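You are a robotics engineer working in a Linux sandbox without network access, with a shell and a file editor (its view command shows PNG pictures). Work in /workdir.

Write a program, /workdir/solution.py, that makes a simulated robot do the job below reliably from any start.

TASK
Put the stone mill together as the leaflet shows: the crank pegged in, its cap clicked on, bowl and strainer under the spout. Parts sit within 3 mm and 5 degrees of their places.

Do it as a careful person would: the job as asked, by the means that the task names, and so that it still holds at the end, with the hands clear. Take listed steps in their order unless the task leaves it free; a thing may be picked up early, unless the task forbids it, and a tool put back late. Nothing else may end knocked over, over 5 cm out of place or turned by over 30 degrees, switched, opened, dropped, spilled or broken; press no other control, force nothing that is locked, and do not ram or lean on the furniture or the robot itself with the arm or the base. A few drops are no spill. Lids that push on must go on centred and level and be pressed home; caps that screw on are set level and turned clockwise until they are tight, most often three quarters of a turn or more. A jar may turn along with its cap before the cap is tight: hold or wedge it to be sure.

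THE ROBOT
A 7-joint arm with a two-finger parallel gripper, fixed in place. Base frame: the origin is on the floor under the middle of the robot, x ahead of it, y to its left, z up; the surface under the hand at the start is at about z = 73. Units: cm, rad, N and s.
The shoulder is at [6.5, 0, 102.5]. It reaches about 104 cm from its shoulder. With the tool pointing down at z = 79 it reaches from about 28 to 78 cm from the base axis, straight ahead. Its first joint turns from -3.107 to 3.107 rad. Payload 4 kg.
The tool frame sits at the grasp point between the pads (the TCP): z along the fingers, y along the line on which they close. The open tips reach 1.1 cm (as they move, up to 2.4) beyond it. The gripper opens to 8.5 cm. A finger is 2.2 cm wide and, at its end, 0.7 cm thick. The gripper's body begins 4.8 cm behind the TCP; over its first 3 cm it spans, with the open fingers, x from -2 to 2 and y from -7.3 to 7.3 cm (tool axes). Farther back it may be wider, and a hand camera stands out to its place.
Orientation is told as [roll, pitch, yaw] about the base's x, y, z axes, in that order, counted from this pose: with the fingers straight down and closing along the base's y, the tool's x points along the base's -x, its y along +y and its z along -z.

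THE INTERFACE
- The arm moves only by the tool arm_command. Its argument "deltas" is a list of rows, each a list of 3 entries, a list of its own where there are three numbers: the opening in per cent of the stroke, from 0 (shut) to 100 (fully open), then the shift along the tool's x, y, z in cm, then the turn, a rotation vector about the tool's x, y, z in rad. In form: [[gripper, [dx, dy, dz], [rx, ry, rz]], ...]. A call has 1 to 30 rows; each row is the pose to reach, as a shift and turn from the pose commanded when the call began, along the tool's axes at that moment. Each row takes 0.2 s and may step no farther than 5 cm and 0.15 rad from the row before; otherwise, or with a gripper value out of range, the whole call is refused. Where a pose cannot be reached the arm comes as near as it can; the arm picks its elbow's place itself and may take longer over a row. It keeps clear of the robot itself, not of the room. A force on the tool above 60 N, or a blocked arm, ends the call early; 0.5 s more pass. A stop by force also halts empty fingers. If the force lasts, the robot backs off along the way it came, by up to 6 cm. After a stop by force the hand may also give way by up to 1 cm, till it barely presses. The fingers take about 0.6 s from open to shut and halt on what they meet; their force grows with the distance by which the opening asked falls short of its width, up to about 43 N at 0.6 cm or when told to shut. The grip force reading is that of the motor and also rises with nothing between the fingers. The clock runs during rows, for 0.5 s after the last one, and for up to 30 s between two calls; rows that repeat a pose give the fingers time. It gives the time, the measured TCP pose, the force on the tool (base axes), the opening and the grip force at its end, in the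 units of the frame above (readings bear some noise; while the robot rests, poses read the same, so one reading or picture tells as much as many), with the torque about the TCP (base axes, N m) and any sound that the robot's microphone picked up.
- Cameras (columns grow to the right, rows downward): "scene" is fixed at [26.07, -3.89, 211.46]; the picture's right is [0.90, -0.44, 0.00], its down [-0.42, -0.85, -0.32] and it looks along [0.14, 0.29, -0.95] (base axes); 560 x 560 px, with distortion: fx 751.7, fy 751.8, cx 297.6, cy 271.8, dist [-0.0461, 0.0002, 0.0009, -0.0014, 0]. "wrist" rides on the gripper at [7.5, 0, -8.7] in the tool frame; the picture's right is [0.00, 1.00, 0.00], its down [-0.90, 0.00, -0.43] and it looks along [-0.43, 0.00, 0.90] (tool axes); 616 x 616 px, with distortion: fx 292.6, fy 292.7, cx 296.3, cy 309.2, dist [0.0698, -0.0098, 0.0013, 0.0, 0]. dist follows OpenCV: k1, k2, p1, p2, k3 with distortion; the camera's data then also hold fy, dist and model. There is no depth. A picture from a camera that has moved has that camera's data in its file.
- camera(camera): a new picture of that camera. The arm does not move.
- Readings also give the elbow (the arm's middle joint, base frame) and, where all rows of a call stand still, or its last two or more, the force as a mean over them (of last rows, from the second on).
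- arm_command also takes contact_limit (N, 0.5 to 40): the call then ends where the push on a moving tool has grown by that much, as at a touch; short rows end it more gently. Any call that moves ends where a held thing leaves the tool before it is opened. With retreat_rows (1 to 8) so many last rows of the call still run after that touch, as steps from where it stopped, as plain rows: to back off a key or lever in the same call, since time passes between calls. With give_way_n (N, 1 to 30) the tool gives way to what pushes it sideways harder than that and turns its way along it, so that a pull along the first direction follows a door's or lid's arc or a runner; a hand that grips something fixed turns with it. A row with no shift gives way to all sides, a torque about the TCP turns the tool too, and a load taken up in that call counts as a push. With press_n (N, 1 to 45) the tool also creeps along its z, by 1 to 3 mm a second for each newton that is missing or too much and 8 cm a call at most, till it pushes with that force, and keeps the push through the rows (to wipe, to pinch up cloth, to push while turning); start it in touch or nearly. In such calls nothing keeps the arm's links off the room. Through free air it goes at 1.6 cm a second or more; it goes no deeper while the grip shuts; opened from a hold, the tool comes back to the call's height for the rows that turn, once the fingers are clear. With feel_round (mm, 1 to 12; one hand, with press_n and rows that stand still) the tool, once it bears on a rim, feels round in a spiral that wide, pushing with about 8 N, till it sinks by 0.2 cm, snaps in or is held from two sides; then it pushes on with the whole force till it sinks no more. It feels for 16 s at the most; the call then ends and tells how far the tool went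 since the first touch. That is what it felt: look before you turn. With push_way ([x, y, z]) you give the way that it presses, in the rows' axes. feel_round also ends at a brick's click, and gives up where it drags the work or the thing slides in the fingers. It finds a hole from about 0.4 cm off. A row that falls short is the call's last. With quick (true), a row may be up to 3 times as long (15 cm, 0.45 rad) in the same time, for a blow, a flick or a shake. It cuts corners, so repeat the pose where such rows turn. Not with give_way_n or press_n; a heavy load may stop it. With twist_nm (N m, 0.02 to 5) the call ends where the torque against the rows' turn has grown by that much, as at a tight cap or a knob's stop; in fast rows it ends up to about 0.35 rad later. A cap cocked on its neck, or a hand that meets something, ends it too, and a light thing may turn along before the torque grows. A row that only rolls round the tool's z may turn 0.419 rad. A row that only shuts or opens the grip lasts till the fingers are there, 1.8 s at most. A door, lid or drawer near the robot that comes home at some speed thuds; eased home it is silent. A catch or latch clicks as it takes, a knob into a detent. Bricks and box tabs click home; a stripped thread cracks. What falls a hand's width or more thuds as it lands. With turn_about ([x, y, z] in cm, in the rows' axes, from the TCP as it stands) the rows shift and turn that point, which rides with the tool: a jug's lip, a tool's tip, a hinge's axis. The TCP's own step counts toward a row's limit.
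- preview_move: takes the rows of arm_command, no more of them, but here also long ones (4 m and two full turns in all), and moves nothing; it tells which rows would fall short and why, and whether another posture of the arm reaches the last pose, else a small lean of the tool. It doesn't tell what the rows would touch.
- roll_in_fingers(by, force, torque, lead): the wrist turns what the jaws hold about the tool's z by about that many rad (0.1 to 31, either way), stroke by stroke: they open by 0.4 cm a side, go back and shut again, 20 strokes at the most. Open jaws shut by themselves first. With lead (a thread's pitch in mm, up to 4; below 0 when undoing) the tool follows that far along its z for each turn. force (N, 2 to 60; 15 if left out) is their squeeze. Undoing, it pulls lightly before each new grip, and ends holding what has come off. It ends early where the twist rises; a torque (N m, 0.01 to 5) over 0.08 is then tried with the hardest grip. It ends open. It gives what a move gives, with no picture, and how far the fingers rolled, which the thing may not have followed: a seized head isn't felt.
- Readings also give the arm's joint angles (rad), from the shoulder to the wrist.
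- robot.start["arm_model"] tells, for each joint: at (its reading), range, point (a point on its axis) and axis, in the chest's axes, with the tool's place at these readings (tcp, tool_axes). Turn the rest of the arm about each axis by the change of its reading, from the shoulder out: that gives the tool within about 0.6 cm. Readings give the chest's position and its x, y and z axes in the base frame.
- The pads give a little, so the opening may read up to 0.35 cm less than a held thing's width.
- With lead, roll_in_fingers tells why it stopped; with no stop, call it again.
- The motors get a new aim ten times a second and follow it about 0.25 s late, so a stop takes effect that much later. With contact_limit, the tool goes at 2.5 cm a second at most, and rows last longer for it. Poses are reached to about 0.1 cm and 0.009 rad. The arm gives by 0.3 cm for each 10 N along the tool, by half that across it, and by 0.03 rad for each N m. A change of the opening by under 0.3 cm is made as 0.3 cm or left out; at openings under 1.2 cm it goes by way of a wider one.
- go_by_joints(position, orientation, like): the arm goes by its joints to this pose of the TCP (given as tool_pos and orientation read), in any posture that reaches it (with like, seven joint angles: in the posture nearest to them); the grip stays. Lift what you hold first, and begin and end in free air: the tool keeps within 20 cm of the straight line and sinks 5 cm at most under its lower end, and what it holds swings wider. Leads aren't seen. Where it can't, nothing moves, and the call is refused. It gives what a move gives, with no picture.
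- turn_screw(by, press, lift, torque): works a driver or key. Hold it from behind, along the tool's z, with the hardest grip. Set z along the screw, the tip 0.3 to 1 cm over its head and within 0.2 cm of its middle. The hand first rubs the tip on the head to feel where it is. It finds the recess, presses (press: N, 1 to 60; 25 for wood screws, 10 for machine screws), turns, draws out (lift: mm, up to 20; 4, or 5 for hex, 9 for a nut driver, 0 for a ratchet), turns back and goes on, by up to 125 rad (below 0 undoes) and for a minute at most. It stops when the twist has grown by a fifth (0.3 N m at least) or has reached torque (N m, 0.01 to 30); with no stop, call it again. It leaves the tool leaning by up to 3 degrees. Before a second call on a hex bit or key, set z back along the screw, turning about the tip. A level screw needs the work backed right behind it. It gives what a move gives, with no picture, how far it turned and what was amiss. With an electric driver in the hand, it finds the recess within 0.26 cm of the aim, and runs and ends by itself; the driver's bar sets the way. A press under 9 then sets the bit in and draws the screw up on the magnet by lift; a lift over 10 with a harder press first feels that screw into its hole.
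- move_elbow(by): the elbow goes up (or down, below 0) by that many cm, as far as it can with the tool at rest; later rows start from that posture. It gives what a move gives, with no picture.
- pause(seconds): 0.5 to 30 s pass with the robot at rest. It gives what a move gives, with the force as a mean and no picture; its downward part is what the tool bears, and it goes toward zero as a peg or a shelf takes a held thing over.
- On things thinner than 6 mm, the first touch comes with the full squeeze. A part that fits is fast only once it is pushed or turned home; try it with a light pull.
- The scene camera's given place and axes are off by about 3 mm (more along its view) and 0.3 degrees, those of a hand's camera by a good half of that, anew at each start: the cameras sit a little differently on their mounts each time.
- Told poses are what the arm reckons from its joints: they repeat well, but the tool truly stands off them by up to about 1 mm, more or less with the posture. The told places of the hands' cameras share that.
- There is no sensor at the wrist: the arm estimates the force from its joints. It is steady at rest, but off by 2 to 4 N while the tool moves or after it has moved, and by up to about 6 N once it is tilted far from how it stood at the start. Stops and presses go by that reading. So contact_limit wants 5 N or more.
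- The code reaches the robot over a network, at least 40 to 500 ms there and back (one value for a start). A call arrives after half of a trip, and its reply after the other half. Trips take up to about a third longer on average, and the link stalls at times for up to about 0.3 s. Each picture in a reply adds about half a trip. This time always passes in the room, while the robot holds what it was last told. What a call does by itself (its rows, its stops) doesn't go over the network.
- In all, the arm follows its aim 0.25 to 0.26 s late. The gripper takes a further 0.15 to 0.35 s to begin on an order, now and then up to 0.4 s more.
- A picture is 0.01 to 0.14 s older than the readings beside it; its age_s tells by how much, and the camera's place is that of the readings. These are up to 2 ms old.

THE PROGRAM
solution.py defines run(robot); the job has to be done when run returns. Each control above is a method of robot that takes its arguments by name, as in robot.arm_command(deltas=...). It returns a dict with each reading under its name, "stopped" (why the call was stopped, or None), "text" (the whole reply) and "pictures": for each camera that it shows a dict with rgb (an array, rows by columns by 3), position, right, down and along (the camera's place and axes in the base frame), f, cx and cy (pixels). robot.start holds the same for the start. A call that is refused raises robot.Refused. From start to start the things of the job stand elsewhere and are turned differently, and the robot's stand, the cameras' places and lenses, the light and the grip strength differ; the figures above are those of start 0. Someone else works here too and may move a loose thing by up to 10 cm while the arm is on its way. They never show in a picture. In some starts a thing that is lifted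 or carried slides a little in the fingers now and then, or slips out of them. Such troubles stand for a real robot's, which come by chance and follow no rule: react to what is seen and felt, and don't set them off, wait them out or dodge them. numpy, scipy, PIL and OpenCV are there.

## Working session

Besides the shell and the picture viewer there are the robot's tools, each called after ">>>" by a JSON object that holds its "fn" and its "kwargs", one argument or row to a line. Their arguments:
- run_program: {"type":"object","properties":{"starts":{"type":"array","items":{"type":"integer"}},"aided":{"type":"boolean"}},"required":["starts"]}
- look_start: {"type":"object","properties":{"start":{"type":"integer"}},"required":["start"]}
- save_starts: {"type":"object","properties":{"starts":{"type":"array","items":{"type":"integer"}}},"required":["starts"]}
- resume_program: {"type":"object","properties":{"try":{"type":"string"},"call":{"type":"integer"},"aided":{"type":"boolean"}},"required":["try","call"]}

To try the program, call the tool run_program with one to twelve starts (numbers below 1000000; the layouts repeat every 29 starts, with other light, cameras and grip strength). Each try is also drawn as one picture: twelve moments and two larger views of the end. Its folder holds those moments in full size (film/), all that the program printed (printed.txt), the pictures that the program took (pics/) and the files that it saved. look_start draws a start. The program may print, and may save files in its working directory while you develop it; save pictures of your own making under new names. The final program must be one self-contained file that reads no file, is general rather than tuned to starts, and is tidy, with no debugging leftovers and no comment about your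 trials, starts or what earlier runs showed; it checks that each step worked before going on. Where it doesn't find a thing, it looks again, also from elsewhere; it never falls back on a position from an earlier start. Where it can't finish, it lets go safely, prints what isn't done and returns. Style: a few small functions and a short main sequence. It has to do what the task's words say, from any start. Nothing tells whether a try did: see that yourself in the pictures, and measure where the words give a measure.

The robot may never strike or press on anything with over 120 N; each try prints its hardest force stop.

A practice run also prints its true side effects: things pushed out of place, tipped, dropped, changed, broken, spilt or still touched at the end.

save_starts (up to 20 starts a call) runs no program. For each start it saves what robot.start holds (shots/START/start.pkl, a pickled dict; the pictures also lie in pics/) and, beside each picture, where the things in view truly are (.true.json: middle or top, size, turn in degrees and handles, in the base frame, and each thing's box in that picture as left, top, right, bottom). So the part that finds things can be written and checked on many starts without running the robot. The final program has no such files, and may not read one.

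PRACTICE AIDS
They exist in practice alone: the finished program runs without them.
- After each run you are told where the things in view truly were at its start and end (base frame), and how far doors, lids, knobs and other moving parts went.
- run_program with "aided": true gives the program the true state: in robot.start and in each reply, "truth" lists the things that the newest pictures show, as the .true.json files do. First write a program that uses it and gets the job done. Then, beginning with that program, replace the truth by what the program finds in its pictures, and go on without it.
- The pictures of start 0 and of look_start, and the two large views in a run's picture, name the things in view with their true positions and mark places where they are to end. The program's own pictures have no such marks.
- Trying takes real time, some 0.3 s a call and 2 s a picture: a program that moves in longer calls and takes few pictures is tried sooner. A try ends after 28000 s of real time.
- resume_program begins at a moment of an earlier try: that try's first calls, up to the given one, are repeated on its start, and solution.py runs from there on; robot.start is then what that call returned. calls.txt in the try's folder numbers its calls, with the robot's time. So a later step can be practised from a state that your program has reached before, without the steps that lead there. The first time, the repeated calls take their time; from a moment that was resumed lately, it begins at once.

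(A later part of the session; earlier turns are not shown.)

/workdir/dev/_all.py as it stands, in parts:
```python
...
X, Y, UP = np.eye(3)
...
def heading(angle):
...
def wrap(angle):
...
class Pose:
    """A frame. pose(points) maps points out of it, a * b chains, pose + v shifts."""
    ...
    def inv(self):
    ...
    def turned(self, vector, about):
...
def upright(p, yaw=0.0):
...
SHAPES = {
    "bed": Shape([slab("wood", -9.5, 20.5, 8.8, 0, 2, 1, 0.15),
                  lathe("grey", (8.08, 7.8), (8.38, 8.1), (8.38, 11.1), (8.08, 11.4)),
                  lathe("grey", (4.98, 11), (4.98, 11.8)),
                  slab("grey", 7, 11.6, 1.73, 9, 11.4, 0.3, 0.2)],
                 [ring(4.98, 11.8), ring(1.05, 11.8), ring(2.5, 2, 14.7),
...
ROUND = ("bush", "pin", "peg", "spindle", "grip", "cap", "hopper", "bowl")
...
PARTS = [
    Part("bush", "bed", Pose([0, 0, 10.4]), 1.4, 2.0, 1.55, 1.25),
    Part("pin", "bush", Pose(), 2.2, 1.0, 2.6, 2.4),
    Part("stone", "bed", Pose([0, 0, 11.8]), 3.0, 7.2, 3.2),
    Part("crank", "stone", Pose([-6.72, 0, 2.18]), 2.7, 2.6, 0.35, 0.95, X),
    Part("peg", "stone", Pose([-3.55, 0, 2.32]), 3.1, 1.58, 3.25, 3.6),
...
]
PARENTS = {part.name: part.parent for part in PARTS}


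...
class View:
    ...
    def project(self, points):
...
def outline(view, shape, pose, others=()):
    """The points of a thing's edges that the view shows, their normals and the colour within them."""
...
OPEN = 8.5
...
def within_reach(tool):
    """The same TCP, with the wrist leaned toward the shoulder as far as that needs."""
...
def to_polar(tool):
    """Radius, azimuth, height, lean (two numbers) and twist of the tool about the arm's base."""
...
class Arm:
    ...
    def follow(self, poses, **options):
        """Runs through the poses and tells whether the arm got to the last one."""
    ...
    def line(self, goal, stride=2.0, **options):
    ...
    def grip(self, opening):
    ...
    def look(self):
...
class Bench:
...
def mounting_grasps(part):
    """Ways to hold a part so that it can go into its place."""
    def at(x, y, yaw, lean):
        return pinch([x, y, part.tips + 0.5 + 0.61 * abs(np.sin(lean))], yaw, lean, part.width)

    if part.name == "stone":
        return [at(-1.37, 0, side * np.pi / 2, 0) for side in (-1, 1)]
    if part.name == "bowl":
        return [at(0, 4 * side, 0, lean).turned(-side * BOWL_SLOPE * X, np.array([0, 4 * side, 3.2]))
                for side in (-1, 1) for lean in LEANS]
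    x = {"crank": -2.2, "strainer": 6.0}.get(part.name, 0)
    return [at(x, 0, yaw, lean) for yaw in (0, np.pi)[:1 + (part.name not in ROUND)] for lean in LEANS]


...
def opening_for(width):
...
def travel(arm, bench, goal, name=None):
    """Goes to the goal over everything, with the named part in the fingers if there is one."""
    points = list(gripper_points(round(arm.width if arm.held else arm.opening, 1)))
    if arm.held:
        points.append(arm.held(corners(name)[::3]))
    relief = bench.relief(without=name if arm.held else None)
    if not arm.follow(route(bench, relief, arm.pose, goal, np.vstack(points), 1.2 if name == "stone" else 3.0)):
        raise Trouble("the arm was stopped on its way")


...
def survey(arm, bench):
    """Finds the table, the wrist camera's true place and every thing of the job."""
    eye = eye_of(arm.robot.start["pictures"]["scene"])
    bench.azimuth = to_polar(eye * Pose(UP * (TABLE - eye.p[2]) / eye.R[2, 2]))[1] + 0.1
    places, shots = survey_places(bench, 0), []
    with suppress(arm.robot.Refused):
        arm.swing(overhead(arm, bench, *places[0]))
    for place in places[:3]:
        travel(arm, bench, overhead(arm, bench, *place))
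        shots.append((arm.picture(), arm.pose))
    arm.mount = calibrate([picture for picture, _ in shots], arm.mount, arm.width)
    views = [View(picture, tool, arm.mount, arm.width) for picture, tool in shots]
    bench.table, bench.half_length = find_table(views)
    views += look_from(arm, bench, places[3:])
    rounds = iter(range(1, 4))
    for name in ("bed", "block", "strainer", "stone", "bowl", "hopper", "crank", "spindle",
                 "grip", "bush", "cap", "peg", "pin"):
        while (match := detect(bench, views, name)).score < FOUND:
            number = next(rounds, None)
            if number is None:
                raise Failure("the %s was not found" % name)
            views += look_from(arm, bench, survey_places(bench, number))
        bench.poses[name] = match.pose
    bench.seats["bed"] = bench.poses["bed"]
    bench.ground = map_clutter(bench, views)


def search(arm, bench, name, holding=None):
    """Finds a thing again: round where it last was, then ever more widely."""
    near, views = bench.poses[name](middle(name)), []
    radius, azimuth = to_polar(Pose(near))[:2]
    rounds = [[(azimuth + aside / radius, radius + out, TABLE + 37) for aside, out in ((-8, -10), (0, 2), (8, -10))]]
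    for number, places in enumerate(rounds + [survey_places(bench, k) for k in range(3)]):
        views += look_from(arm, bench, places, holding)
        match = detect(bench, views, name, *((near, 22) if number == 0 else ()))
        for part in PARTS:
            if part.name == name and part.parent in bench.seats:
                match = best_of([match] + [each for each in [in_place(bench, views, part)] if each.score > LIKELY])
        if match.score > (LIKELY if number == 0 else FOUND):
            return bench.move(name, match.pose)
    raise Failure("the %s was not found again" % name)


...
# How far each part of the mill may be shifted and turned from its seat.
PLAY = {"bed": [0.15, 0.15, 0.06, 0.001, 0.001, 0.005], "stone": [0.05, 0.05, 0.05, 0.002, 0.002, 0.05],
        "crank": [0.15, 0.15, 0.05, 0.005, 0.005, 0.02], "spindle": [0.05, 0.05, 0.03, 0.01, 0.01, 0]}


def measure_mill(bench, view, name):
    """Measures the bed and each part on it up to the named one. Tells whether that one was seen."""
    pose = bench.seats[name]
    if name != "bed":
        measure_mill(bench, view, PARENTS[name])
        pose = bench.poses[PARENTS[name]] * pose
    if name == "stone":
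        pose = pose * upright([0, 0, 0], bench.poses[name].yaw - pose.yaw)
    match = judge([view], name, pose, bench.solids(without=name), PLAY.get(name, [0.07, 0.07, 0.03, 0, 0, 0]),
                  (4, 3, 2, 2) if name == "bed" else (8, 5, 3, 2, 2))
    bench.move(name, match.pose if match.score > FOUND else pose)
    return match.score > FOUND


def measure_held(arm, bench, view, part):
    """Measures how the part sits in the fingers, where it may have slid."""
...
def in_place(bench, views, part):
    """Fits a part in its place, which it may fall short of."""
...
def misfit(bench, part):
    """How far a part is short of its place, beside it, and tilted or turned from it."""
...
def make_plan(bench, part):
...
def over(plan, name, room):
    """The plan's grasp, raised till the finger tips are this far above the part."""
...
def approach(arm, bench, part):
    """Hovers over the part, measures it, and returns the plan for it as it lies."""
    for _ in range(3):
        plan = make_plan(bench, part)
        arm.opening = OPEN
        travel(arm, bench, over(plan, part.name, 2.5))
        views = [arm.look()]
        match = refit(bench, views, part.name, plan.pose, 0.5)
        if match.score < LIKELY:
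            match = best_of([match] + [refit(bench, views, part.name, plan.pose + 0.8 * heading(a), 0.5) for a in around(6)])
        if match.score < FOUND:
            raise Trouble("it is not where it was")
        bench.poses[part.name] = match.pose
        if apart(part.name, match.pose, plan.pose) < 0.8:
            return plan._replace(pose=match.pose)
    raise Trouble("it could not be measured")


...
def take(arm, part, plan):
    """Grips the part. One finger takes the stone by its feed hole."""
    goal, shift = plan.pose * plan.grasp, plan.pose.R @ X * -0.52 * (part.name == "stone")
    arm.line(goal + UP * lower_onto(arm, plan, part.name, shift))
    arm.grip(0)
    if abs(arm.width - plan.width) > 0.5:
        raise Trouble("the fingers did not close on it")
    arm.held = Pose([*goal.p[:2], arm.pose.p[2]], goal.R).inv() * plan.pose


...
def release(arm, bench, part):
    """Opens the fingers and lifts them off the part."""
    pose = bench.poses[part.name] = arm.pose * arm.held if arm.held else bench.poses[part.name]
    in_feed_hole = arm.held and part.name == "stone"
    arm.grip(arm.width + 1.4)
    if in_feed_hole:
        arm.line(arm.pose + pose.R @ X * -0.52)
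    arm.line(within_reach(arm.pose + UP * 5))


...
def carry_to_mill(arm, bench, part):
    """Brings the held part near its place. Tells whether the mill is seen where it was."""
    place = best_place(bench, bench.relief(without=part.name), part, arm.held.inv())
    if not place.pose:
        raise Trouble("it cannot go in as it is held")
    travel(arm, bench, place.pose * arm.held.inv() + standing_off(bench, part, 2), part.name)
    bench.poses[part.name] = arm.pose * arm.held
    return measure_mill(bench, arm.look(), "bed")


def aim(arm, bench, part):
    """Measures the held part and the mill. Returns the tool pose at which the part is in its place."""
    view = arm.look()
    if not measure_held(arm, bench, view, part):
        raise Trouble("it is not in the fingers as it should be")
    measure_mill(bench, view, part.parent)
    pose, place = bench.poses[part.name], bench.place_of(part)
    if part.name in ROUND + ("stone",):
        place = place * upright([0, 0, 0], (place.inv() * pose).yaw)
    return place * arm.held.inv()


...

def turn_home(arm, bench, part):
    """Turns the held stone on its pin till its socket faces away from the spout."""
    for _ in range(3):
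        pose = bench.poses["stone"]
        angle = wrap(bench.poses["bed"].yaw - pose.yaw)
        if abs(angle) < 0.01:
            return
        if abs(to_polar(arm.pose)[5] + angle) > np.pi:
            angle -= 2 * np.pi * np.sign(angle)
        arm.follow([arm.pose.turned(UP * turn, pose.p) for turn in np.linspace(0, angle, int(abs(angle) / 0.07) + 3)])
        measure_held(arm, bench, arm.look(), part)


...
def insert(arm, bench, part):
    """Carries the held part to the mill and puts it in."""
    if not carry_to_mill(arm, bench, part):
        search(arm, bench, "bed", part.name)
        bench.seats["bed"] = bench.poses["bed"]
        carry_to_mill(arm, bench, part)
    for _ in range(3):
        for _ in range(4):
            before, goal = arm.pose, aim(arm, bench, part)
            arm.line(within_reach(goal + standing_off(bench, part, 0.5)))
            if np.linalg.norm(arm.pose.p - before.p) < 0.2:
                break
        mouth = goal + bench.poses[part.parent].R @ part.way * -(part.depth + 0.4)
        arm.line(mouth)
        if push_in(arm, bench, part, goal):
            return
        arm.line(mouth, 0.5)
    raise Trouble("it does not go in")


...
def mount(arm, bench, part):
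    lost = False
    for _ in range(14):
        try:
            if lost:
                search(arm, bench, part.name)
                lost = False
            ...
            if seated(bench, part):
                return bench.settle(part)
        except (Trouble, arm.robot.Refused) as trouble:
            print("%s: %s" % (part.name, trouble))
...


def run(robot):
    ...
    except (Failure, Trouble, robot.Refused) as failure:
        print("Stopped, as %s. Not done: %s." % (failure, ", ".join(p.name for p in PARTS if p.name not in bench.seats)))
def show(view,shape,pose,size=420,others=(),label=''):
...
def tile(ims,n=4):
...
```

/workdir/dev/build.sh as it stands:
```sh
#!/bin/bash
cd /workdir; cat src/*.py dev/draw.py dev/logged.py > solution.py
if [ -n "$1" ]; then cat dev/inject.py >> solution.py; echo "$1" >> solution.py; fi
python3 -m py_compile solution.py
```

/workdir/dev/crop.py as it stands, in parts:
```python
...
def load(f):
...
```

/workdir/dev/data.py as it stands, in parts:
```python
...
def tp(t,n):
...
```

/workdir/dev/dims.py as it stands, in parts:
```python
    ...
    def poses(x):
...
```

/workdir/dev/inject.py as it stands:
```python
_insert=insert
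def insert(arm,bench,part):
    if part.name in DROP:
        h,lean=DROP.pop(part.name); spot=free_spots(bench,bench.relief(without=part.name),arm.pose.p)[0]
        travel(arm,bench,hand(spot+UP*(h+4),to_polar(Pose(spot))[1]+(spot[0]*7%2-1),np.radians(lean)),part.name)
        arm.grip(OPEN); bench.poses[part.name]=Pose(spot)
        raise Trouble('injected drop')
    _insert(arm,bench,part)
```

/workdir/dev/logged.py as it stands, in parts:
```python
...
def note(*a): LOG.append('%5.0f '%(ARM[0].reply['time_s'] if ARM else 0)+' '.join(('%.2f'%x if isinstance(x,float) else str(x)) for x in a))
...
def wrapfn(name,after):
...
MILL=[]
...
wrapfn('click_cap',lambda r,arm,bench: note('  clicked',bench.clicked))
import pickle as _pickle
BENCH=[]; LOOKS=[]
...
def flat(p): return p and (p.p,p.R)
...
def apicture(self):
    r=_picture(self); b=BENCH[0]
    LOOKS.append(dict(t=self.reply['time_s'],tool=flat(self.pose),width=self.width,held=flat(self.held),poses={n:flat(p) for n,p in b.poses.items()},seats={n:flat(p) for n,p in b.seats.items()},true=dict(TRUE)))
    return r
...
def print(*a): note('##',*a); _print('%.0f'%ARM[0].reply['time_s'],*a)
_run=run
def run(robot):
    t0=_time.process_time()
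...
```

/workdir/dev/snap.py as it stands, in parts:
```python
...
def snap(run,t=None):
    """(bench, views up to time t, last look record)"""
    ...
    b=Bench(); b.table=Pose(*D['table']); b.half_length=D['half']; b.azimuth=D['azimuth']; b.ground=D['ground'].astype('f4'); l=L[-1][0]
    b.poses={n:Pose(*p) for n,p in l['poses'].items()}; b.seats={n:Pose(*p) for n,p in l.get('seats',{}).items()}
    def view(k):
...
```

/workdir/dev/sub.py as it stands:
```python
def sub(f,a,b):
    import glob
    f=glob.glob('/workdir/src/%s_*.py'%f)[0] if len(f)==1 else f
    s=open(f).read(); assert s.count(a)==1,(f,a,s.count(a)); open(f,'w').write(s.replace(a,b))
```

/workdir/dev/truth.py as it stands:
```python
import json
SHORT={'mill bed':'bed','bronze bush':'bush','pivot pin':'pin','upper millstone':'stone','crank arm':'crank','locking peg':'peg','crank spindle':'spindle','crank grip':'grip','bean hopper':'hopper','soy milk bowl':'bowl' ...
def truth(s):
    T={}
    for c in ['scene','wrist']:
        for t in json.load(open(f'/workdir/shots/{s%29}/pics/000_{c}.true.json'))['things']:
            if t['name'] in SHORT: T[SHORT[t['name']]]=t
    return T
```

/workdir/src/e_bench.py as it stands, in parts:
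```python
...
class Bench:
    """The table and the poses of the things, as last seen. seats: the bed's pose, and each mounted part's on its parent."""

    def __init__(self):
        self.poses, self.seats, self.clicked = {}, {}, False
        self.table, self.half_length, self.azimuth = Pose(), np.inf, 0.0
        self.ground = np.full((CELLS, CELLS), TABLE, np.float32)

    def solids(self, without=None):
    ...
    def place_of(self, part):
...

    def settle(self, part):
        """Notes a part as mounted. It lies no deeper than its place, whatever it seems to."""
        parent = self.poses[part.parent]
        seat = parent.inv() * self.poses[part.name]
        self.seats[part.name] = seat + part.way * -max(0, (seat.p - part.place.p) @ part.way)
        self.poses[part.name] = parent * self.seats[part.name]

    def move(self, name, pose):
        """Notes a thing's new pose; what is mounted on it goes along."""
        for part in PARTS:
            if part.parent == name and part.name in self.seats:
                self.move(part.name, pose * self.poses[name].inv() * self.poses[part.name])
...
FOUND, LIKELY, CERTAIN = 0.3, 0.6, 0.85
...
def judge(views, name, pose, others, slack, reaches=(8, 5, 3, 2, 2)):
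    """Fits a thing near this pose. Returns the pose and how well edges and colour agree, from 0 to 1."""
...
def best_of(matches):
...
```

```bash
cd /workdir && cat dev/data.py dev/env.py | head -70; cat > /tmp/v.py <<'E'
import sys; sys.path.insert(0,'/workdir/dev')
from snap import *
ims=[]
for t in (166,205,219,377):
    b,view,l=snap('018_start34',t)
    v=view(-1)
    im=np.clip(v.rgb[:,:,::-1],0,255).astype('u1').copy()
    for n in ('bed','stone'):
        a,_,_=outline(v,SHAPES[n],b.poses[n],b.solids(without=n))
        for q in v.project(b.poses[n](a)): cv2.circle(im,tuple(np.round(q).astype(int)),0,(255,0,255),-1)
    ims.append(im)
cv2.imwrite('/tmp/a.png',tile(ims,2))
E
cd dev && python3 /tmp/v.py
```

```text
from env import *
from cam import start
from truth import SHORT
NOMINAL_MOUNT = Pose([7.54, 0, -8.82], [[0, -0.903, -0.4297], [1, 0, 0], [0, -0.4297, 0.903]])
def tp(t,n):
    yaw=np.radians(t['yaw']); return upright(np.array([*t['centre'][:2],t['foot_top_z'][0]])-{'bed':5.5,'strainer':1.5}.get(n,0)*heading(yaw),yaw)
def eye_of(c): return Pose(c['position'],spin(turn_of(np.array([c["right"], c["down"], c["along"]]).T)))
def survey_data(s):
    L=pickle.load(open(f'/workdir/runs/008_start{s}/log.pkl','rb')); w=L[0][1]; m=calibrate([l[0] for l in L[:3]],NOMINAL_MOUNT,w)
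    T={n:tp(t,n) for n,t in truth(s).items() if n in SHAPES}
    for l in L[:5]:
        for t in l[6] or []:
            n=SHORT.get(t['name'])
            if n in SHAPES: T[n]=tp(t,n)
    return [View(l[0],eye_of(l[0])*NOMINAL_MOUNT.inv(),m,w) for l in L],T
import glob,sys,pickle,os,time,json
sys.path.insert(0,'/workdir/dev')
exec(compile(''.join(open(f).read() for f in sorted(glob.glob('/workdir/src/*.py')))+open('/workdir/dev/draw.py').read(),'/workdir/dev/_all.py','exec'))
open('/workdir/dev/_all.py','w').write(''.join(open(f).read() for f in sorted(glob.glob('/workdir/src/*.py')))+open('/workdir/dev/draw.py').read())
from truth import truth
```

View /tmp/a.png

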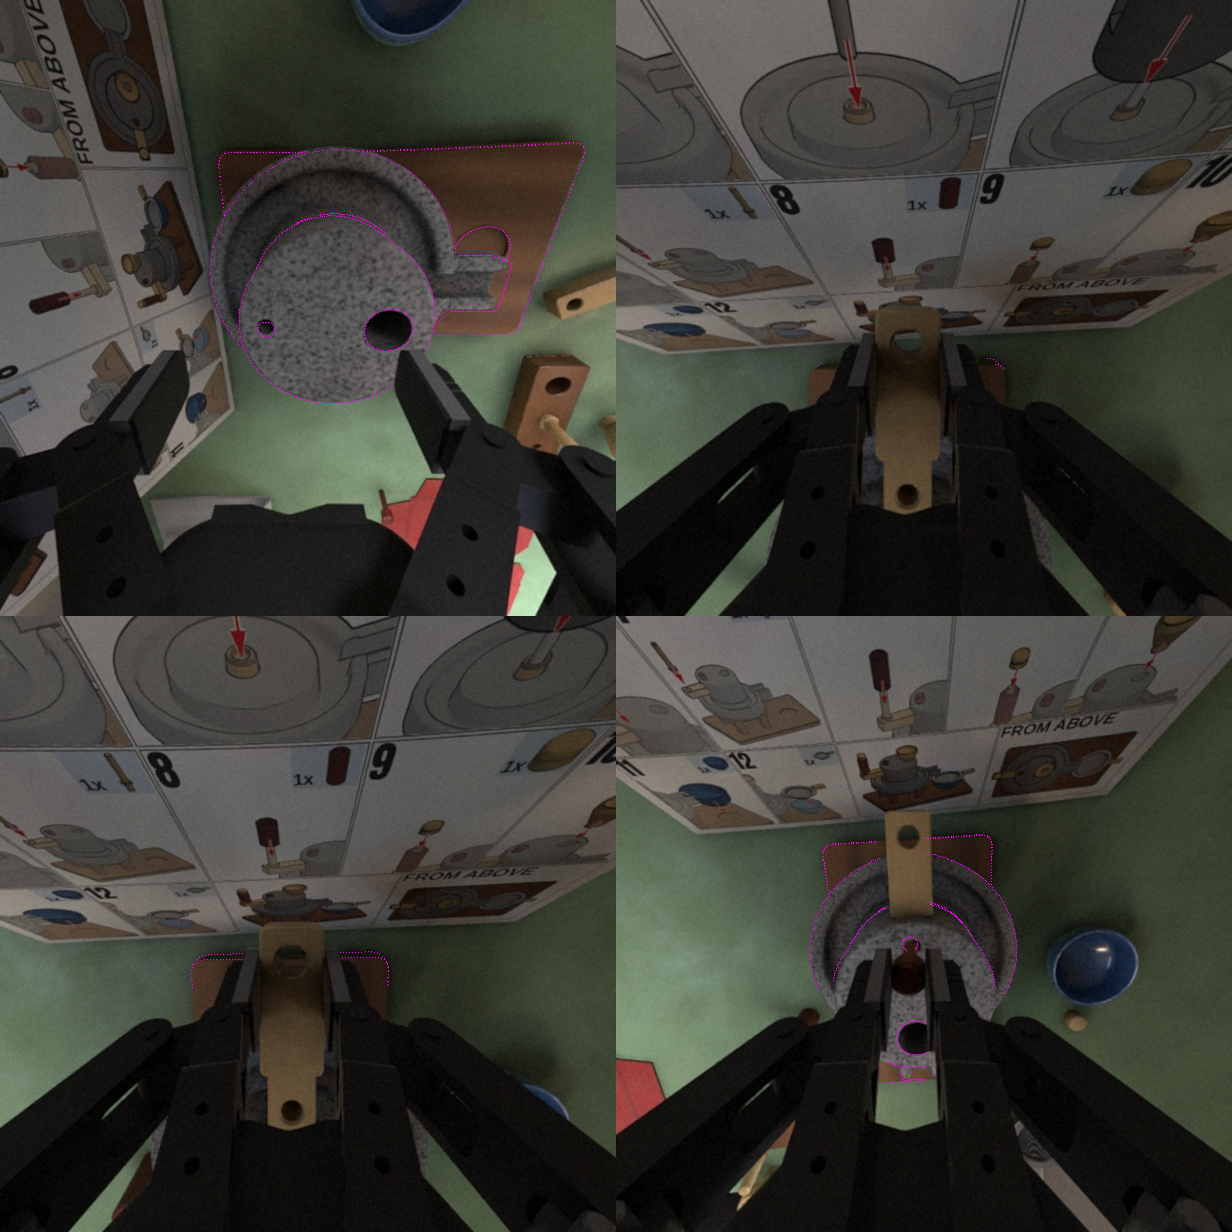

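```bash
cd /workdir/dev && cat > verdict.py <<'E'
from data import *
def verdict(T):
    out=[]
    P={n:tp(t,n) for n,t in T.items() if n in SHAPES}
    for part in PARTS:
        if part.name not in P or part.parent not in P: continue
        par=P[part.parent]
        if part.parent in ROUND: par=upright(par.p,P['bed'].yaw)
        off=(par*part.place).inv()*P[part.name]
        out.append('%s %s t%d'%(part.name,off.p.round(2),T[part.name]['tilt'])+('' if part.name in ROUND else ' y%.0f'%np.degrees(off.yaw)))
    return out
if __name__=='__main__':
  for run in sys.argv[1:]:
    D=pickle.load(open(f'/workdir/runs/{run}/looks.pkl','rb'))
    print(run,' | '.join(verdict(D['looks'][-1]['true'])))
E
python3 verdict.py 018_start31 018_start34 018_start38; python3 -c "
import pickle
D=pickle.load(open('/workdir/runs/018_start34/looks.pkl','rb'))
for k,v in D['looks'][-1]['true'].items(): print(k,v)
"
```

```text
018_start31 bush [-0.  0.  0.] t177 | pin [0.1 0.  0. ] t4 | stone [ 0.2  -0.09  0.  ] t0 y0 | crank [ 0.02 -0.02 -0.18] t1 y0 | peg [ 0.05 -0.06  0.18] t0 | spindle [-0.1  -0.05  0.1 ] t1 | grip [0.1  0.   0.05] t1 | cap [-0.1 -0.   0.1] t1 | hopper [ 0.   -0.05  0.  ] t0 | bowl [-0.1  -0.04 -0.05] t0 | strainer [0.1  0.03 0.1 ] t0 y0
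018_start34 bush [-0.09  0.02  0.  ] t3 | pin [-0.07 -0.07  0.  ] t3 | stone [-0.23 -0.13  0.  ] t0 y2 | crank [-0.07 -0.   -0.18] t1 y-0 | peg [0.01 0.   0.18] t0 | spindle [-0.04 -0.07  0.1 ] t1 | grip [-0.07  0.07  0.05] t1 | cap [-0.14 -0.    0.1 ] t1 | hopper [-0.01 -0.    0.  ] t0 | bowl [-0.14  0.03 -0.05] t0 | strainer [-0.01 -0.02  0.1 ] t0 y-0
018_start38 bush [ 0.05 -0.02  0.  ] t0 | pin [0. 0. 0.] t1 | stone [-0.02 -0.09  0.  ] t0 y-2 | crank [ 0.    0.07 -0.18] t1 y-2 | peg [0.01 0.   0.18] t0 | spindle [-0.05  0.11  0.1 ] t1 | grip [-0.07  0.07  0.05] t1 | cap [-0.14  0.    0.1 ] t1 | hopper [0.06 0.07 0.  ] t0 | bowl [ 0.    0.1  -0.05] t0 | strainer [-0.01  0.02  0.1 ] t0 y0
bed {'name': 'mill bed', 'centre': [60.3, 32.1, 78.9], 'size': [30.0, 17.6, 11.8], 'yaw': -137.0, 'tilt': 0, 'foot_top_z': [73.0, 84.8]}
bush {'name': 'bronze bush', 'centre': [64.4, 35.9, 84.5], 'size': [2.0, 2.0, 2.2], 'yaw': -17.0, 'tilt': 3, 'foot_top_z': [83.4, 85.7]}
pin {'name': 'pivot pin', 'centre': [64.4, 36.0, 85.6], 'size': [1.0, 1.0, 4.4], 'yaw': -102.0, 'tilt': 3, 'foot_top_z': [83.4, 87.8]}
stone {'name': 'upper millstone', 'centre': [64.4, 36.1, 87.5], 'size': [10.0, 10.0, 5.4], 'yaw': -135.0, 'tilt': 0, 'foot_top_z': [84.8, 90.2]}
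crank {'name': 'crank arm', 'centre': [69.2, 40.9, 87.9], 'size': [8.8, 2.6, 1.9], 'yaw': -135.0, 'tilt': 1, 'foot_top_z': [86.8, 89.0]}
peg {'name': 'locking peg', 'centre': [66.9, 38.6, 89.4], 'size': [1.6, 1.6, 4.3], 'yaw': 129.0, 'tilt': 0, 'foot_top_z': [87.3, 91.6]}
spindle {'name': 'crank spindle', 'centre': [71.3, 43.1, 91.1], 'size': [2.0, 2.0, 8.1], 'yaw': 15.0, 'tilt': 1, 'foot_top_z': [87.0, 95.2]}
grip {'name': 'crank grip', 'centre': [71.4, 43.1, 91.8], 'size': [2.6, 2.6, 5.0], 'yaw': -62.0, 'tilt': 1, 'foot_top_z': [89.3, 94.4]}
hopper {'name': 'bean hopper', 'centre': [62.5, 34.2, 91.3], 'size': [5.4, 5.4, 4.6], 'yaw': -2.0, 'tilt': 0, 'foot_top_z': [89.0, 93.6]}
bowl {'name': 'soy milk bowl', 'centre': [53.7, 25.9, 76.6], 'size': [8.8, 8.8, 4.2], 'yaw': 124.0, 'tilt': 0, 'foot_top_z': [74.5, 78.7]}
strainer {'name': 'strainer', 'centre': [52.6, 24.9, 78.2], 'size': [12.2, 9.2, 2.9], 'yaw': -137.0, 'tilt': 0, 'foot_top_z': [76.8, 79.7]}
cap {'name': 'spindle cap', 'centre': [71.4, 43.2, 95.2], 'size': [2.2, 2.2, 1.5], 'yaw': 50.0, 'tilt': 1, 'foot_top_z': [94.4, 95.9]}
block {'name': 'peg block', 'centre': [30.5, 33.4, 74.2], 'size': [18.0, 5.0, 2.4], 'yaw': -43.0, 'tilt': 0, 'foot_top_z': [73.0, 75.4]}
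```

```bash
cd /workdir/dev && cat > /tmp/s.py <<'E'
import sys; sys.path.insert(0,'/workdir/dev')
from data import *
for run in ('018_start31','018_start34','018_start38'):
    D=pickle.load(open(f'/workdir/runs/{run}/looks.pkl','rb')); last=None; print(run)
    for l in D['looks']:
        T=l['true']
        if 'stone' in l['seats'] and all(k in T for k in('bed','stone','pin','bush')):
            bed=tp(T['bed'],'bed'); o=bed.inv()*tp(T['stone'],'stone')
            s='%s y%.0f pin %s t%d bush t%d'%(o.p[:2].round(2),np.degrees(o.yaw),bed.inv()(T['pin']['centre'])[:2].round(2),T['pin']['tilt'],T['bush']['tilt'])
            if s!=last: print('  %.0f'%l['t'],list(l['seats'])[-1],s)
            last=s
E
python3 /tmp/s.py
```

```text
018_start31
  220 stone [ 0.1  -0.09] y0 pin [0.1  0.01] t3 bush t178
  290 stone [ 0.2  -0.09] y0 pin [0.1  0.01] t4 bush t177
  297 stone [ 0.2  -0.09] y1 pin [0.1  0.01] t4 bush t177
  487 cap [ 0.2  -0.09] y0 pin [0.1  0.01] t4 bush t177
018_start34
  174 stone [ 0.06 -0.12] y-2 pin [ 0.06 -0.12] t2 bush t0
  215 stone [ 0.34 -0.11] y-1 pin [ 0.27 -0.04] t5 bush t6
  217 stone [ 0.34 -0.11] y-1 pin [ 0.2  -0.11] t3 bush t3
  246 stone [0.26 0.1 ] y-3 pin [0.19 0.03] t5 bush t4
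  247 stone [0.26 0.1 ] y-3 pin [0.19 0.03] t4 bush t3
  257 stone [0.33 0.03] y-3 pin [0.19 0.03] t5 bush t6
  264 stone [0.19 0.03] y-3 pin [0.19 0.03] t4 bush t3
  349 stone [0.26 0.1 ] y-1 pin [0.19 0.03] t4 bush t3
  404 crank [0.19 0.03] y-1 pin [0.19 0.03] t3 bush t3
  433 crank [0.19 0.03] y-1 pin [0.19 0.03] t3 bush t2
  463 crank [0.19 0.03] y-1 pin [0.19 0.03] t2 bush t2
  535 crank [0.19 0.03] y-1 pin [0.12 0.1 ] t2 bush t1
  565 crank [-0.09 -0.12] y1 pin [-0.02 -0.05] t3 bush t1
  616 peg [-0.23 -0.13] y1 pin [-0.16 -0.06] t5 bush t4
  622 peg [-0.23 -0.13] y2 pin [-0.16 -0.06] t3 bush t3
018_start38
  194 stone [0.06 0.12] y0 pin [-0.02  0.05] t0 bush t0
  228 stone [0.27 0.04] y1 pin [0.12 0.05] t4 bush t3
  234 stone [0.27 0.04] y1 pin [0.12 0.05] t3 bush t3
  265 crank [0.27 0.04] y0 pin [0.12 0.05] t3 bush t3
  309 peg [-0.02 -0.09] y-2 pin [ 0.05 -0.02] t0 bush t0
  399 grip [-0.02 -0.09] y-2 pin [ 0.05 -0.02] t1 bush t0
```

```bash
cd /workdir && cp -r src /tmp/src_018 && cat > /tmp/e1.py <<'E'
import sys; sys.path.insert(0,'/workdir/dev')
from sub import sub
sub('b','''PARENTS = {part.name: part.parent for part in PARTS}
''','''PART = {part.name: part for part in PARTS}

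# The stone is held with one finger in its feed hole. The other is across the stone, or here on the near rim.
STONE_BY_RIM = PART["stone"]._replace(width=1.8, tips=3.6)
''')
sub('e','''    """The table and the poses of the things, as last seen. seats: the bed's pose, and each mounted part's on its parent."""

    def __init__(self):
        self.poses, self.seats, self.clicked = {}, {}, False
        self.table, self.half_length, self.azimuth = Pose(), np.inf, 0.0
''','''    """The table and the poses of the things, as last seen. site: the bed's pose, as seen from several sides."""

    def __init__(self):
        self.poses, self.mounted, self.clicked = {}, {"bed"}, False
        self.site, self.table, self.half_length, self.azimuth = Pose(), Pose(), np.inf, 0.0
''')
sub('e','''    def settle(self, part):
        """Notes a part as mounted. It lies no deeper than its place, whatever it seems to."""
        parent = self.poses[part.parent]
        seat = parent.inv() * self.poses[part.name]
        self.seats[part.name] = seat + part.way * -max(0, (seat.p - part.place.p) @ part.way)
        self.poses[part.name] = parent * self.seats[part.name]

''','')
sub('e','part.name in self.seats:','part.name in self.mounted:')
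sub('f','''        return [at(-1.37, 0, side * np.pi / 2, 0) for side in (-1, 1)]''','''        x = (5 - part.width / 2) * (1 if part is STONE_BY_RIM else -1)
        return [at(x, 0, side * np.pi / 2, 0) for side in (-1, 1)]''')
sub('f','''    if part.name == "stone":
        return best_stone_place''','''    if part is PART["stone"]:
        return best_stone_place''')
sub('g','''    bench.seats["bed"] = bench.poses["bed"]
    bench.ground''','''    bench.site = bench.poses["bed"]
    bench.ground''')
sub('g','''    """Finds a thing again: round where it last was, then ever more widely."""''','''    """Finds a thing again: round where it last was, then ever more widely. Returns the views taken."""''')
sub('g','''        for part in PARTS:
            if part.name == name and part.parent in bench.seats:
                match = best_of([match] + [each for each in [in_place(bench, views, part)] if each.score > LIKELY])
        if match.score > (LIKELY if number == 0 else FOUND):
            return bench.move(name, match.pose)
''','''        if name in PART and (placed := in_place(bench, views, PART[name])).score > max(match.score, LIKELY):
            match = placed
        if match.score > (LIKELY if number == 0 else FOUND):
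            bench.move(name, match.pose)
            return views
''')
sub('g','''PLAY = {"bed": [0.15, 0.15, 0.06, 0.001, 0.001, 0.005], "stone": [0.05, 0.05, 0.05, 0.002, 0.002, 0.05],
        "crank": [0.15, 0.15, 0.05, 0.005, 0.005, 0.02], "spindle": [0.05, 0.05, 0.03, 0.01, 0.01, 0]}


def measure_mill(bench, view, name):
    """Measures the bed and each part on it up to the named one. Tells whether that one was seen."""
    pose = bench.seats[name]
    if name != "bed":
        measure_mill(bench, view, PARENTS[name])
        pose = bench.poses[PARENTS[name]] * pose
    if name == "stone":
        pose = pose * upright([0, 0, 0], bench.poses[name].yaw - pose.yaw)
    match = judge([view], name, pose, bench.solids(without=name), PLAY.get(name, [0.07, 0.07, 0.03, 0, 0, 0]),
                  (4, 3, 2, 2) if name == "bed" else (8, 5, 3, 2, 2))
    bench.move(name, match.pose if match.score > FOUND else pose)
    return match.score > FOUND
''','''PLAY = {"bed": [0.15, 0.15, 0.06, 0.001, 0.001, 0.005], "stone": [0.12, 0.12, 0.005, 0.001, 0.001, 0.05],
        "crank": [0.15, 0.15, 0.02, 0.005, 0.005, 0.02], "spindle": [0.05, 0.05, 0.03, 0.01, 0.01, 0],
        "bush": [0.07, 0.07, 0.03, 0, 0, 0], "bowl": [0.15, 0.15, 0.03, 0, 0, 0]}


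def measure_mill(bench, views, name):
    """Measures the bed and each part on it up to the named one. Tells whether that one was seen."""
    if name != "bed":
        measure_mill(bench, views, PART[name].parent)
    starts = [bench.site if name == "bed" else bench.place_of(PART[name])]
    if name == "stone":
        last, centred = bench.poses[name], starts[0].p
        starts = [upright(p, last.yaw) for p in ([*last.p[:2], centred[2]], centred)]
    reaches = (4, 3, 2, 2) if name == "bed" else (8, 5, 3, 2, 2)
    match = best_of(judge(views, name, start, bench.solids(without=name), PLAY[name], reaches) for start in starts)
    bench.move(name, match.pose if match.score > FOUND else starts[0])
    return match.score > FOUND
''')
sub('g','''    """Grips the part. One finger takes the stone by its feed hole."""
    goal, shift = plan.pose * plan.grasp, plan.pose.R @ X * -0.52 * (part.name == "stone")
    arm.line''','''    """Grips the part. On the stone, the inner finger goes down the middle of the feed hole."""
    goal, shift = plan.pose * plan.grasp, np.zeros(3)
    if part.name == "stone":
        shift = plan.pose.R @ X * np.sign(plan.grasp.p[0]) * ((opening_for(part.width) - part.width) / 2 - 0.13)
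    arm.line''')
sub('g','''    pose = bench.poses[part.name] = arm.pose * arm.held if arm.held else bench.poses[part.name]
    in_feed_hole = arm.held and part.name == "stone"
    arm.grip(arm.width + 1.4)
    if in_feed_hole:
        arm.line(arm.pose + pose.R @ X * -0.52)
    arm.line(within_reach(arm.pose + UP * 5))
''','''    if arm.held:
        bench.move(part.name, arm.pose * arm.held)
    arm.grip(arm.width + (0.6 if part.name == "stone" else 1.4))
    arm.line(within_reach(arm.pose + UP * 5))
''')
sub('g','return measure_mill(bench, arm.look(), "bed")','return measure_mill(bench, [arm.look()], "bed")')
sub('g','''    measure_mill(bench, view, part.parent)
    pose, place''','''    measure_mill(bench, [view], part.parent)
    pose, place''')
sub('g','''def turn_home(arm, bench, part):
    """Turns the held stone on its pin till its socket faces away from the spout."""
    for _ in range(3):
        pose = bench.poses["stone"]
        angle = wrap(bench.poses["bed"].yaw - pose.yaw)
        if abs(angle) < 0.01:
            return
        if abs(to_polar(arm.pose)[5] + angle) > np.pi:
            angle -= 2 * np.pi * np.sign(angle)
        arm.follow([arm.pose.turned(UP * turn, pose.p) for turn in np.linspace(0, angle, int(abs(angle) / 0.07) + 3)])
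        measure_held(arm, bench, arm.look(), part)
''','''def steer_stone(arm, bench):
    """Turns and shifts the held stone on its pin till it is centred, with its socket away from the spout."""
    for _ in range(5):
        bench.move("stone", arm.pose * arm.held)
        measure_mill(bench, [arm.look()], "stone")
        pose, place = bench.poses["stone"], bench.place_of(PART["stone"])
        arm.held = arm.pose.inv() * pose
        angle, shift = wrap(place.yaw - pose.yaw), (place.p - pose.p) * (X + Y)
        if abs(angle) < 0.01 and np.linalg.norm(shift) < 0.06:
            return
        if abs(to_polar(arm.pose)[5] + angle) > np.pi:
            angle -= 2 * np.pi * np.sign(angle)
        arm.follow([arm.pose.turned(UP * angle * k, pose.p) + shift * k
                    for k in np.linspace(0, 1, int(abs(angle) / 0.07) + 3)])
''')
sub('g','''        search(arm, bench, "bed", part.name)
        bench.seats["bed"] = bench.poses["bed"]
''','''        views = search(arm, bench, "bed", part.name)
        bench.site = bench.poses["bed"]
        measure_mill(bench, views, part.parent)
''')
sub('g','turn_home(arm, bench, part)\n    if part.name == "cap"','steer_stone(arm, bench)\n    if part.name == "cap"')
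sub('g','''    view = arm.look()
    measure_mill(bench, view, part.parent)
    match = in_place(bench, [view], part)
''','''    views = [arm.look()]
    measure_mill(bench, views, part.parent)
    match = in_place(bench, views, part)
''')
sub('g','''                return bench.settle(part)
''','''                return bench.mounted.add(part.name)
''')
sub('g','''def run(robot):''','''def centre_stone(arm, bench):
    """Work on the crank shifts and turns the stone within its play. This sets it right again."""
    for _ in range(3):
        with suppress(Trouble):
            arm.opening = OPEN
            travel(arm, bench, over(make_plan(bench, STONE_BY_RIM), "stone", 2.5))
            measure_mill(bench, [arm.look()], "stone")
            _, beside, angle = misfit(bench, STONE_BY_RIM)
            if beside < 0.1 and angle < 0.02:
                return
            take(arm, STONE_BY_RIM, make_plan(bench, STONE_BY_RIM))
            steer_stone(arm, bench)
        release(arm, bench, STONE_BY_RIM)


def run(robot):''')
sub('g','''        for part in PARTS:
            mount(arm, bench, part)
''','''        for part in PARTS:
            if part.name == "hopper":
                centre_stone(arm, bench)
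            mount(arm, bench, part)
''')
sub('g','if p.name not in bench.seats','if p.name not in bench.mounted')
sub('/workdir/dev/logged.py',"seats={n:flat(p) for n,p in b.seats.items()}","seats=[p.name for p in PARTS if p.name in b.mounted],site=flat(b.site)")
sub('/workdir/dev/snap.py',"b.seats={n:Pose(*p) for n,p in l.get('seats',{}).items()}","b.mounted|=set(l.get('seats',())); b.site=Pose(*l['site']) if 'site' in l else b.poses.get('bed')")
sub('/workdir/dev/logged.py',"import pickle as _pickle","""def rel():
    if not TRUE: return ''
    b=TRUE['bed']; y=np.radians(b['yaw']); o=upright(np.array(b['centre'])-5.5*heading(y),y).inv()
    return 'true %s y%.0f pin t%d'%(o(TRUE['stone']['centre'])[:2],np.degrees(wrap(np.radians(TRUE['stone']['yaw'])-y)),min(TRUE['pin']['tilt'],180-TRUE['pin']['tilt']))
def a_steer(r,arm,bench): note('  steered',np.array(misfit(bench,PART['stone'])),rel(),' | '.join(MILL)); MILL.clear()
wrapfn('steer_stone',a_steer); wrapfn('centre_stone',a_steer)
import pickle as _pickle""")
E
python3 /tmp/e1.py && grep -n "seats\|PARENTS" src/*.py dev/*.py | grep -v _all; cat > /tmp/t.py <<'E'
import sys; sys.path.insert(0,'/workdir/dev')
from snap import *
for run,t in (('018_start34',712),('018_start38',430),('018_start31',480)):
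    b,view,l=snap(run,t); print(list(l['seats']))
    p=make_plan(b,STONE_BY_RIM); print(p.cost,p.pose*p.grasp,p.grasp)
for t in (166,205,219,377,407,436,505,605,648,692,732):
    b,view,l=snap('018_start34',t); v=view(-1); T=l['true']
    b.site=snap('018_start34',60)[0].poses['bed']
    r=measure_mill(b,[v],'stone'); o=b.place_of(PART['stone']).inv()*b.poses['stone']; ot=tp(T['bed'],'bed').inv()*tp(T['stone'],'stone')
    print(t,r,o,ot, judge([v],'stone',b.poses['stone'],b.solids(without='stone'),PLAY['stone']).score)
E
python3 /tmp/t.py
```

```text
dev/logged.py:80:    LOOKS.append(dict(t=self.reply['time_s'],tool=flat(self.pose),width=self.width,held=flat(self.held),poses={n:flat(p) for n,p in b.poses.items()},seats=[p.name for p in PARTS if p.name in b.mounted],site=flat(b.site),true=dict(TRUE)))
dev/snap.py:7:    b.poses={n:Pose(*p) for n,p in l['poses'].items()}; b.mounted|=set(l.get('seats',())); b.site=Pose(*l['site']) if 'site' in l else b.poses.get('bed')
['bed', 'bush', 'pin', 'stone', 'crank', 'peg', 'spindle', 'grip']
0.38361596440155044 (61.49 33.14 90.93 yaw -45.5 tilt 179.5) (4.10 0.00 5.94 yaw 90.0 tilt 180.0)
['bed', 'bush', 'pin', 'stone', 'crank', 'peg', 'spindle', 'grip', 'cap']Traceback (most recent call last):
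  File "/tmp/t.py", line 5, in <module>
    p=make_plan(b,STONE_BY_RIM); print(p.cost,p.pose*p.grasp,p.grasp)
  File "/workdir/dev/_all.py", line 1236, in make_plan
    raise Trouble("the fingers cannot get at it")
env.Trouble: the fingers cannot get at it
```

```bash
cd /workdir && grep -h "plan hopper" runs/018_*/log.txt | cut -c1-60; cat > /tmp/t.py <<'E'
import sys; sys.path.insert(0,'/workdir/dev')
from snap import *
for run in ('018_start34','018_start38','018_start31'):
    t=int([l for l in open(f'/workdir/runs/{run}/log.txt') if 'plan hopper' in l][0].split()[0])
    b,view,l=snap(run,t); print(list(l['seats']))
    p=make_plan(b,STONE_BY_RIM); print(p.cost,p.pose*p.grasp,p.grasp)
for t in (166,205,219,377,407,436,505,605,648,692,732):
    b,view,l=snap('018_start34',t); v=view(-1); T=l['true']
    b.site=snap('018_start34',60)[0].poses['bed']
    r=measure_mill(b,[v],'stone'); o=b.place_of(PART['stone']).inv()*b.poses['stone']; ot=tp(T['bed'],'bed').inv()*tp(T['stone'],'stone')
    print(t,r,o,ot, judge([v],'stone',b.poses['stone'],b.solids(without='stone'),PLAY['stone']).score)
E
python3 /tmp/t.py
```

```text
  451 plan hopper 0.04 lean 0 target None q [ 0.14  0.86  0.
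  710 plan hopper 0.17 lean 0 target None q [ 0.67  1.06  0.
  399 plan hopper 0.06 lean 0 target None q [ 1.04  0.87  0.
['bed', 'bush', 'pin', 'stone', 'crank', 'peg', 'spindle', 'grip']
0.38361596440155044 (61.49 33.14 90.93 yaw -45.5 tilt 179.5) (4.10 0.00 5.94 yaw 90.0 tilt 180.0)
['bed', 'bush', 'pin', 'stone', 'crank', 'peg', 'spindle', 'grip']
0.017516827697019923 (48.81 49.63 90.53 yaw 45.1 tilt 179.5) (4.10 0.00 5.94 yaw 90.0 tilt 180.0)
['bed', 'bush', 'pin', 'stone', 'crank', 'peg', 'spindle', 'grip']
0.03943501934958019 (68.76 -12.62 90.66 yaw -0.8 tilt 179.0) (4.10 0.00 5.94 yaw 90.0 tilt 180.0)
166 True (0.06 -0.22 0.00 yaw -1.7 tilt 0.0) (0.06 -0.12 11.80 yaw -2.0 tilt 0.0) 0.8014888337468983
205 False (-0.00 -0.05 -0.00 yaw -1.4 tilt 0.0) (0.06 -0.12 11.80 yaw -2.0 tilt 0.0) 0.0
219 False (-0.00 -0.05 -0.00 yaw -1.4 tilt 0.0) (0.34 -0.11 11.80 yaw -1.0 tilt 0.0) 0.0
377 True (0.31 0.01 0.00 yaw -0.7 tilt 0.0) (0.26 0.10 11.80 yaw -1.0 tilt 0.0) 0.5043717633794855
407 True (0.29 0.02 0.00 yaw -0.7 tilt 0.0) (0.19 0.03 11.80 yaw -1.0 tilt 0.0) 0.7717711636163656
436 True (0.28 0.01 0.00 yaw -0.4 tilt 0.0) (0.19 0.03 11.80 yaw -1.0 tilt 0.0) 0.5987265916262272
505 True (0.29 0.02 0.00 yaw -0.6 tilt 0.0) (0.19 0.03 11.80 yaw -1.0 tilt 0.0) 0.7707317073170732
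605 False (-0.05 -0.12 -0.00 yaw 1.4 tilt 0.0) (-0.09 -0.12 11.80 yaw 1.0 tilt 0.0) 0.0
648 True (-0.00 -0.01 -0.00 yaw 1.3 tilt 0.0) (-0.23 -0.13 11.80 yaw 2.0 tilt 0.0) 0.7142857142857143
692 True (-0.02 -0.13 -0.00 yaw 1.4 tilt 0.0) (-0.23 -0.13 11.80 yaw 2.0 tilt 0.0) 0.8214285714285714
732 True (-0.12 -0.13 0.00 yaw 1.1 tilt 0.0) (-0.23 -0.13 11.80 yaw 2.0 tilt 0.0) 0.9131944444444444
```

```bash
cd /workdir && dev/build.sh
```

```text
(no output)
```

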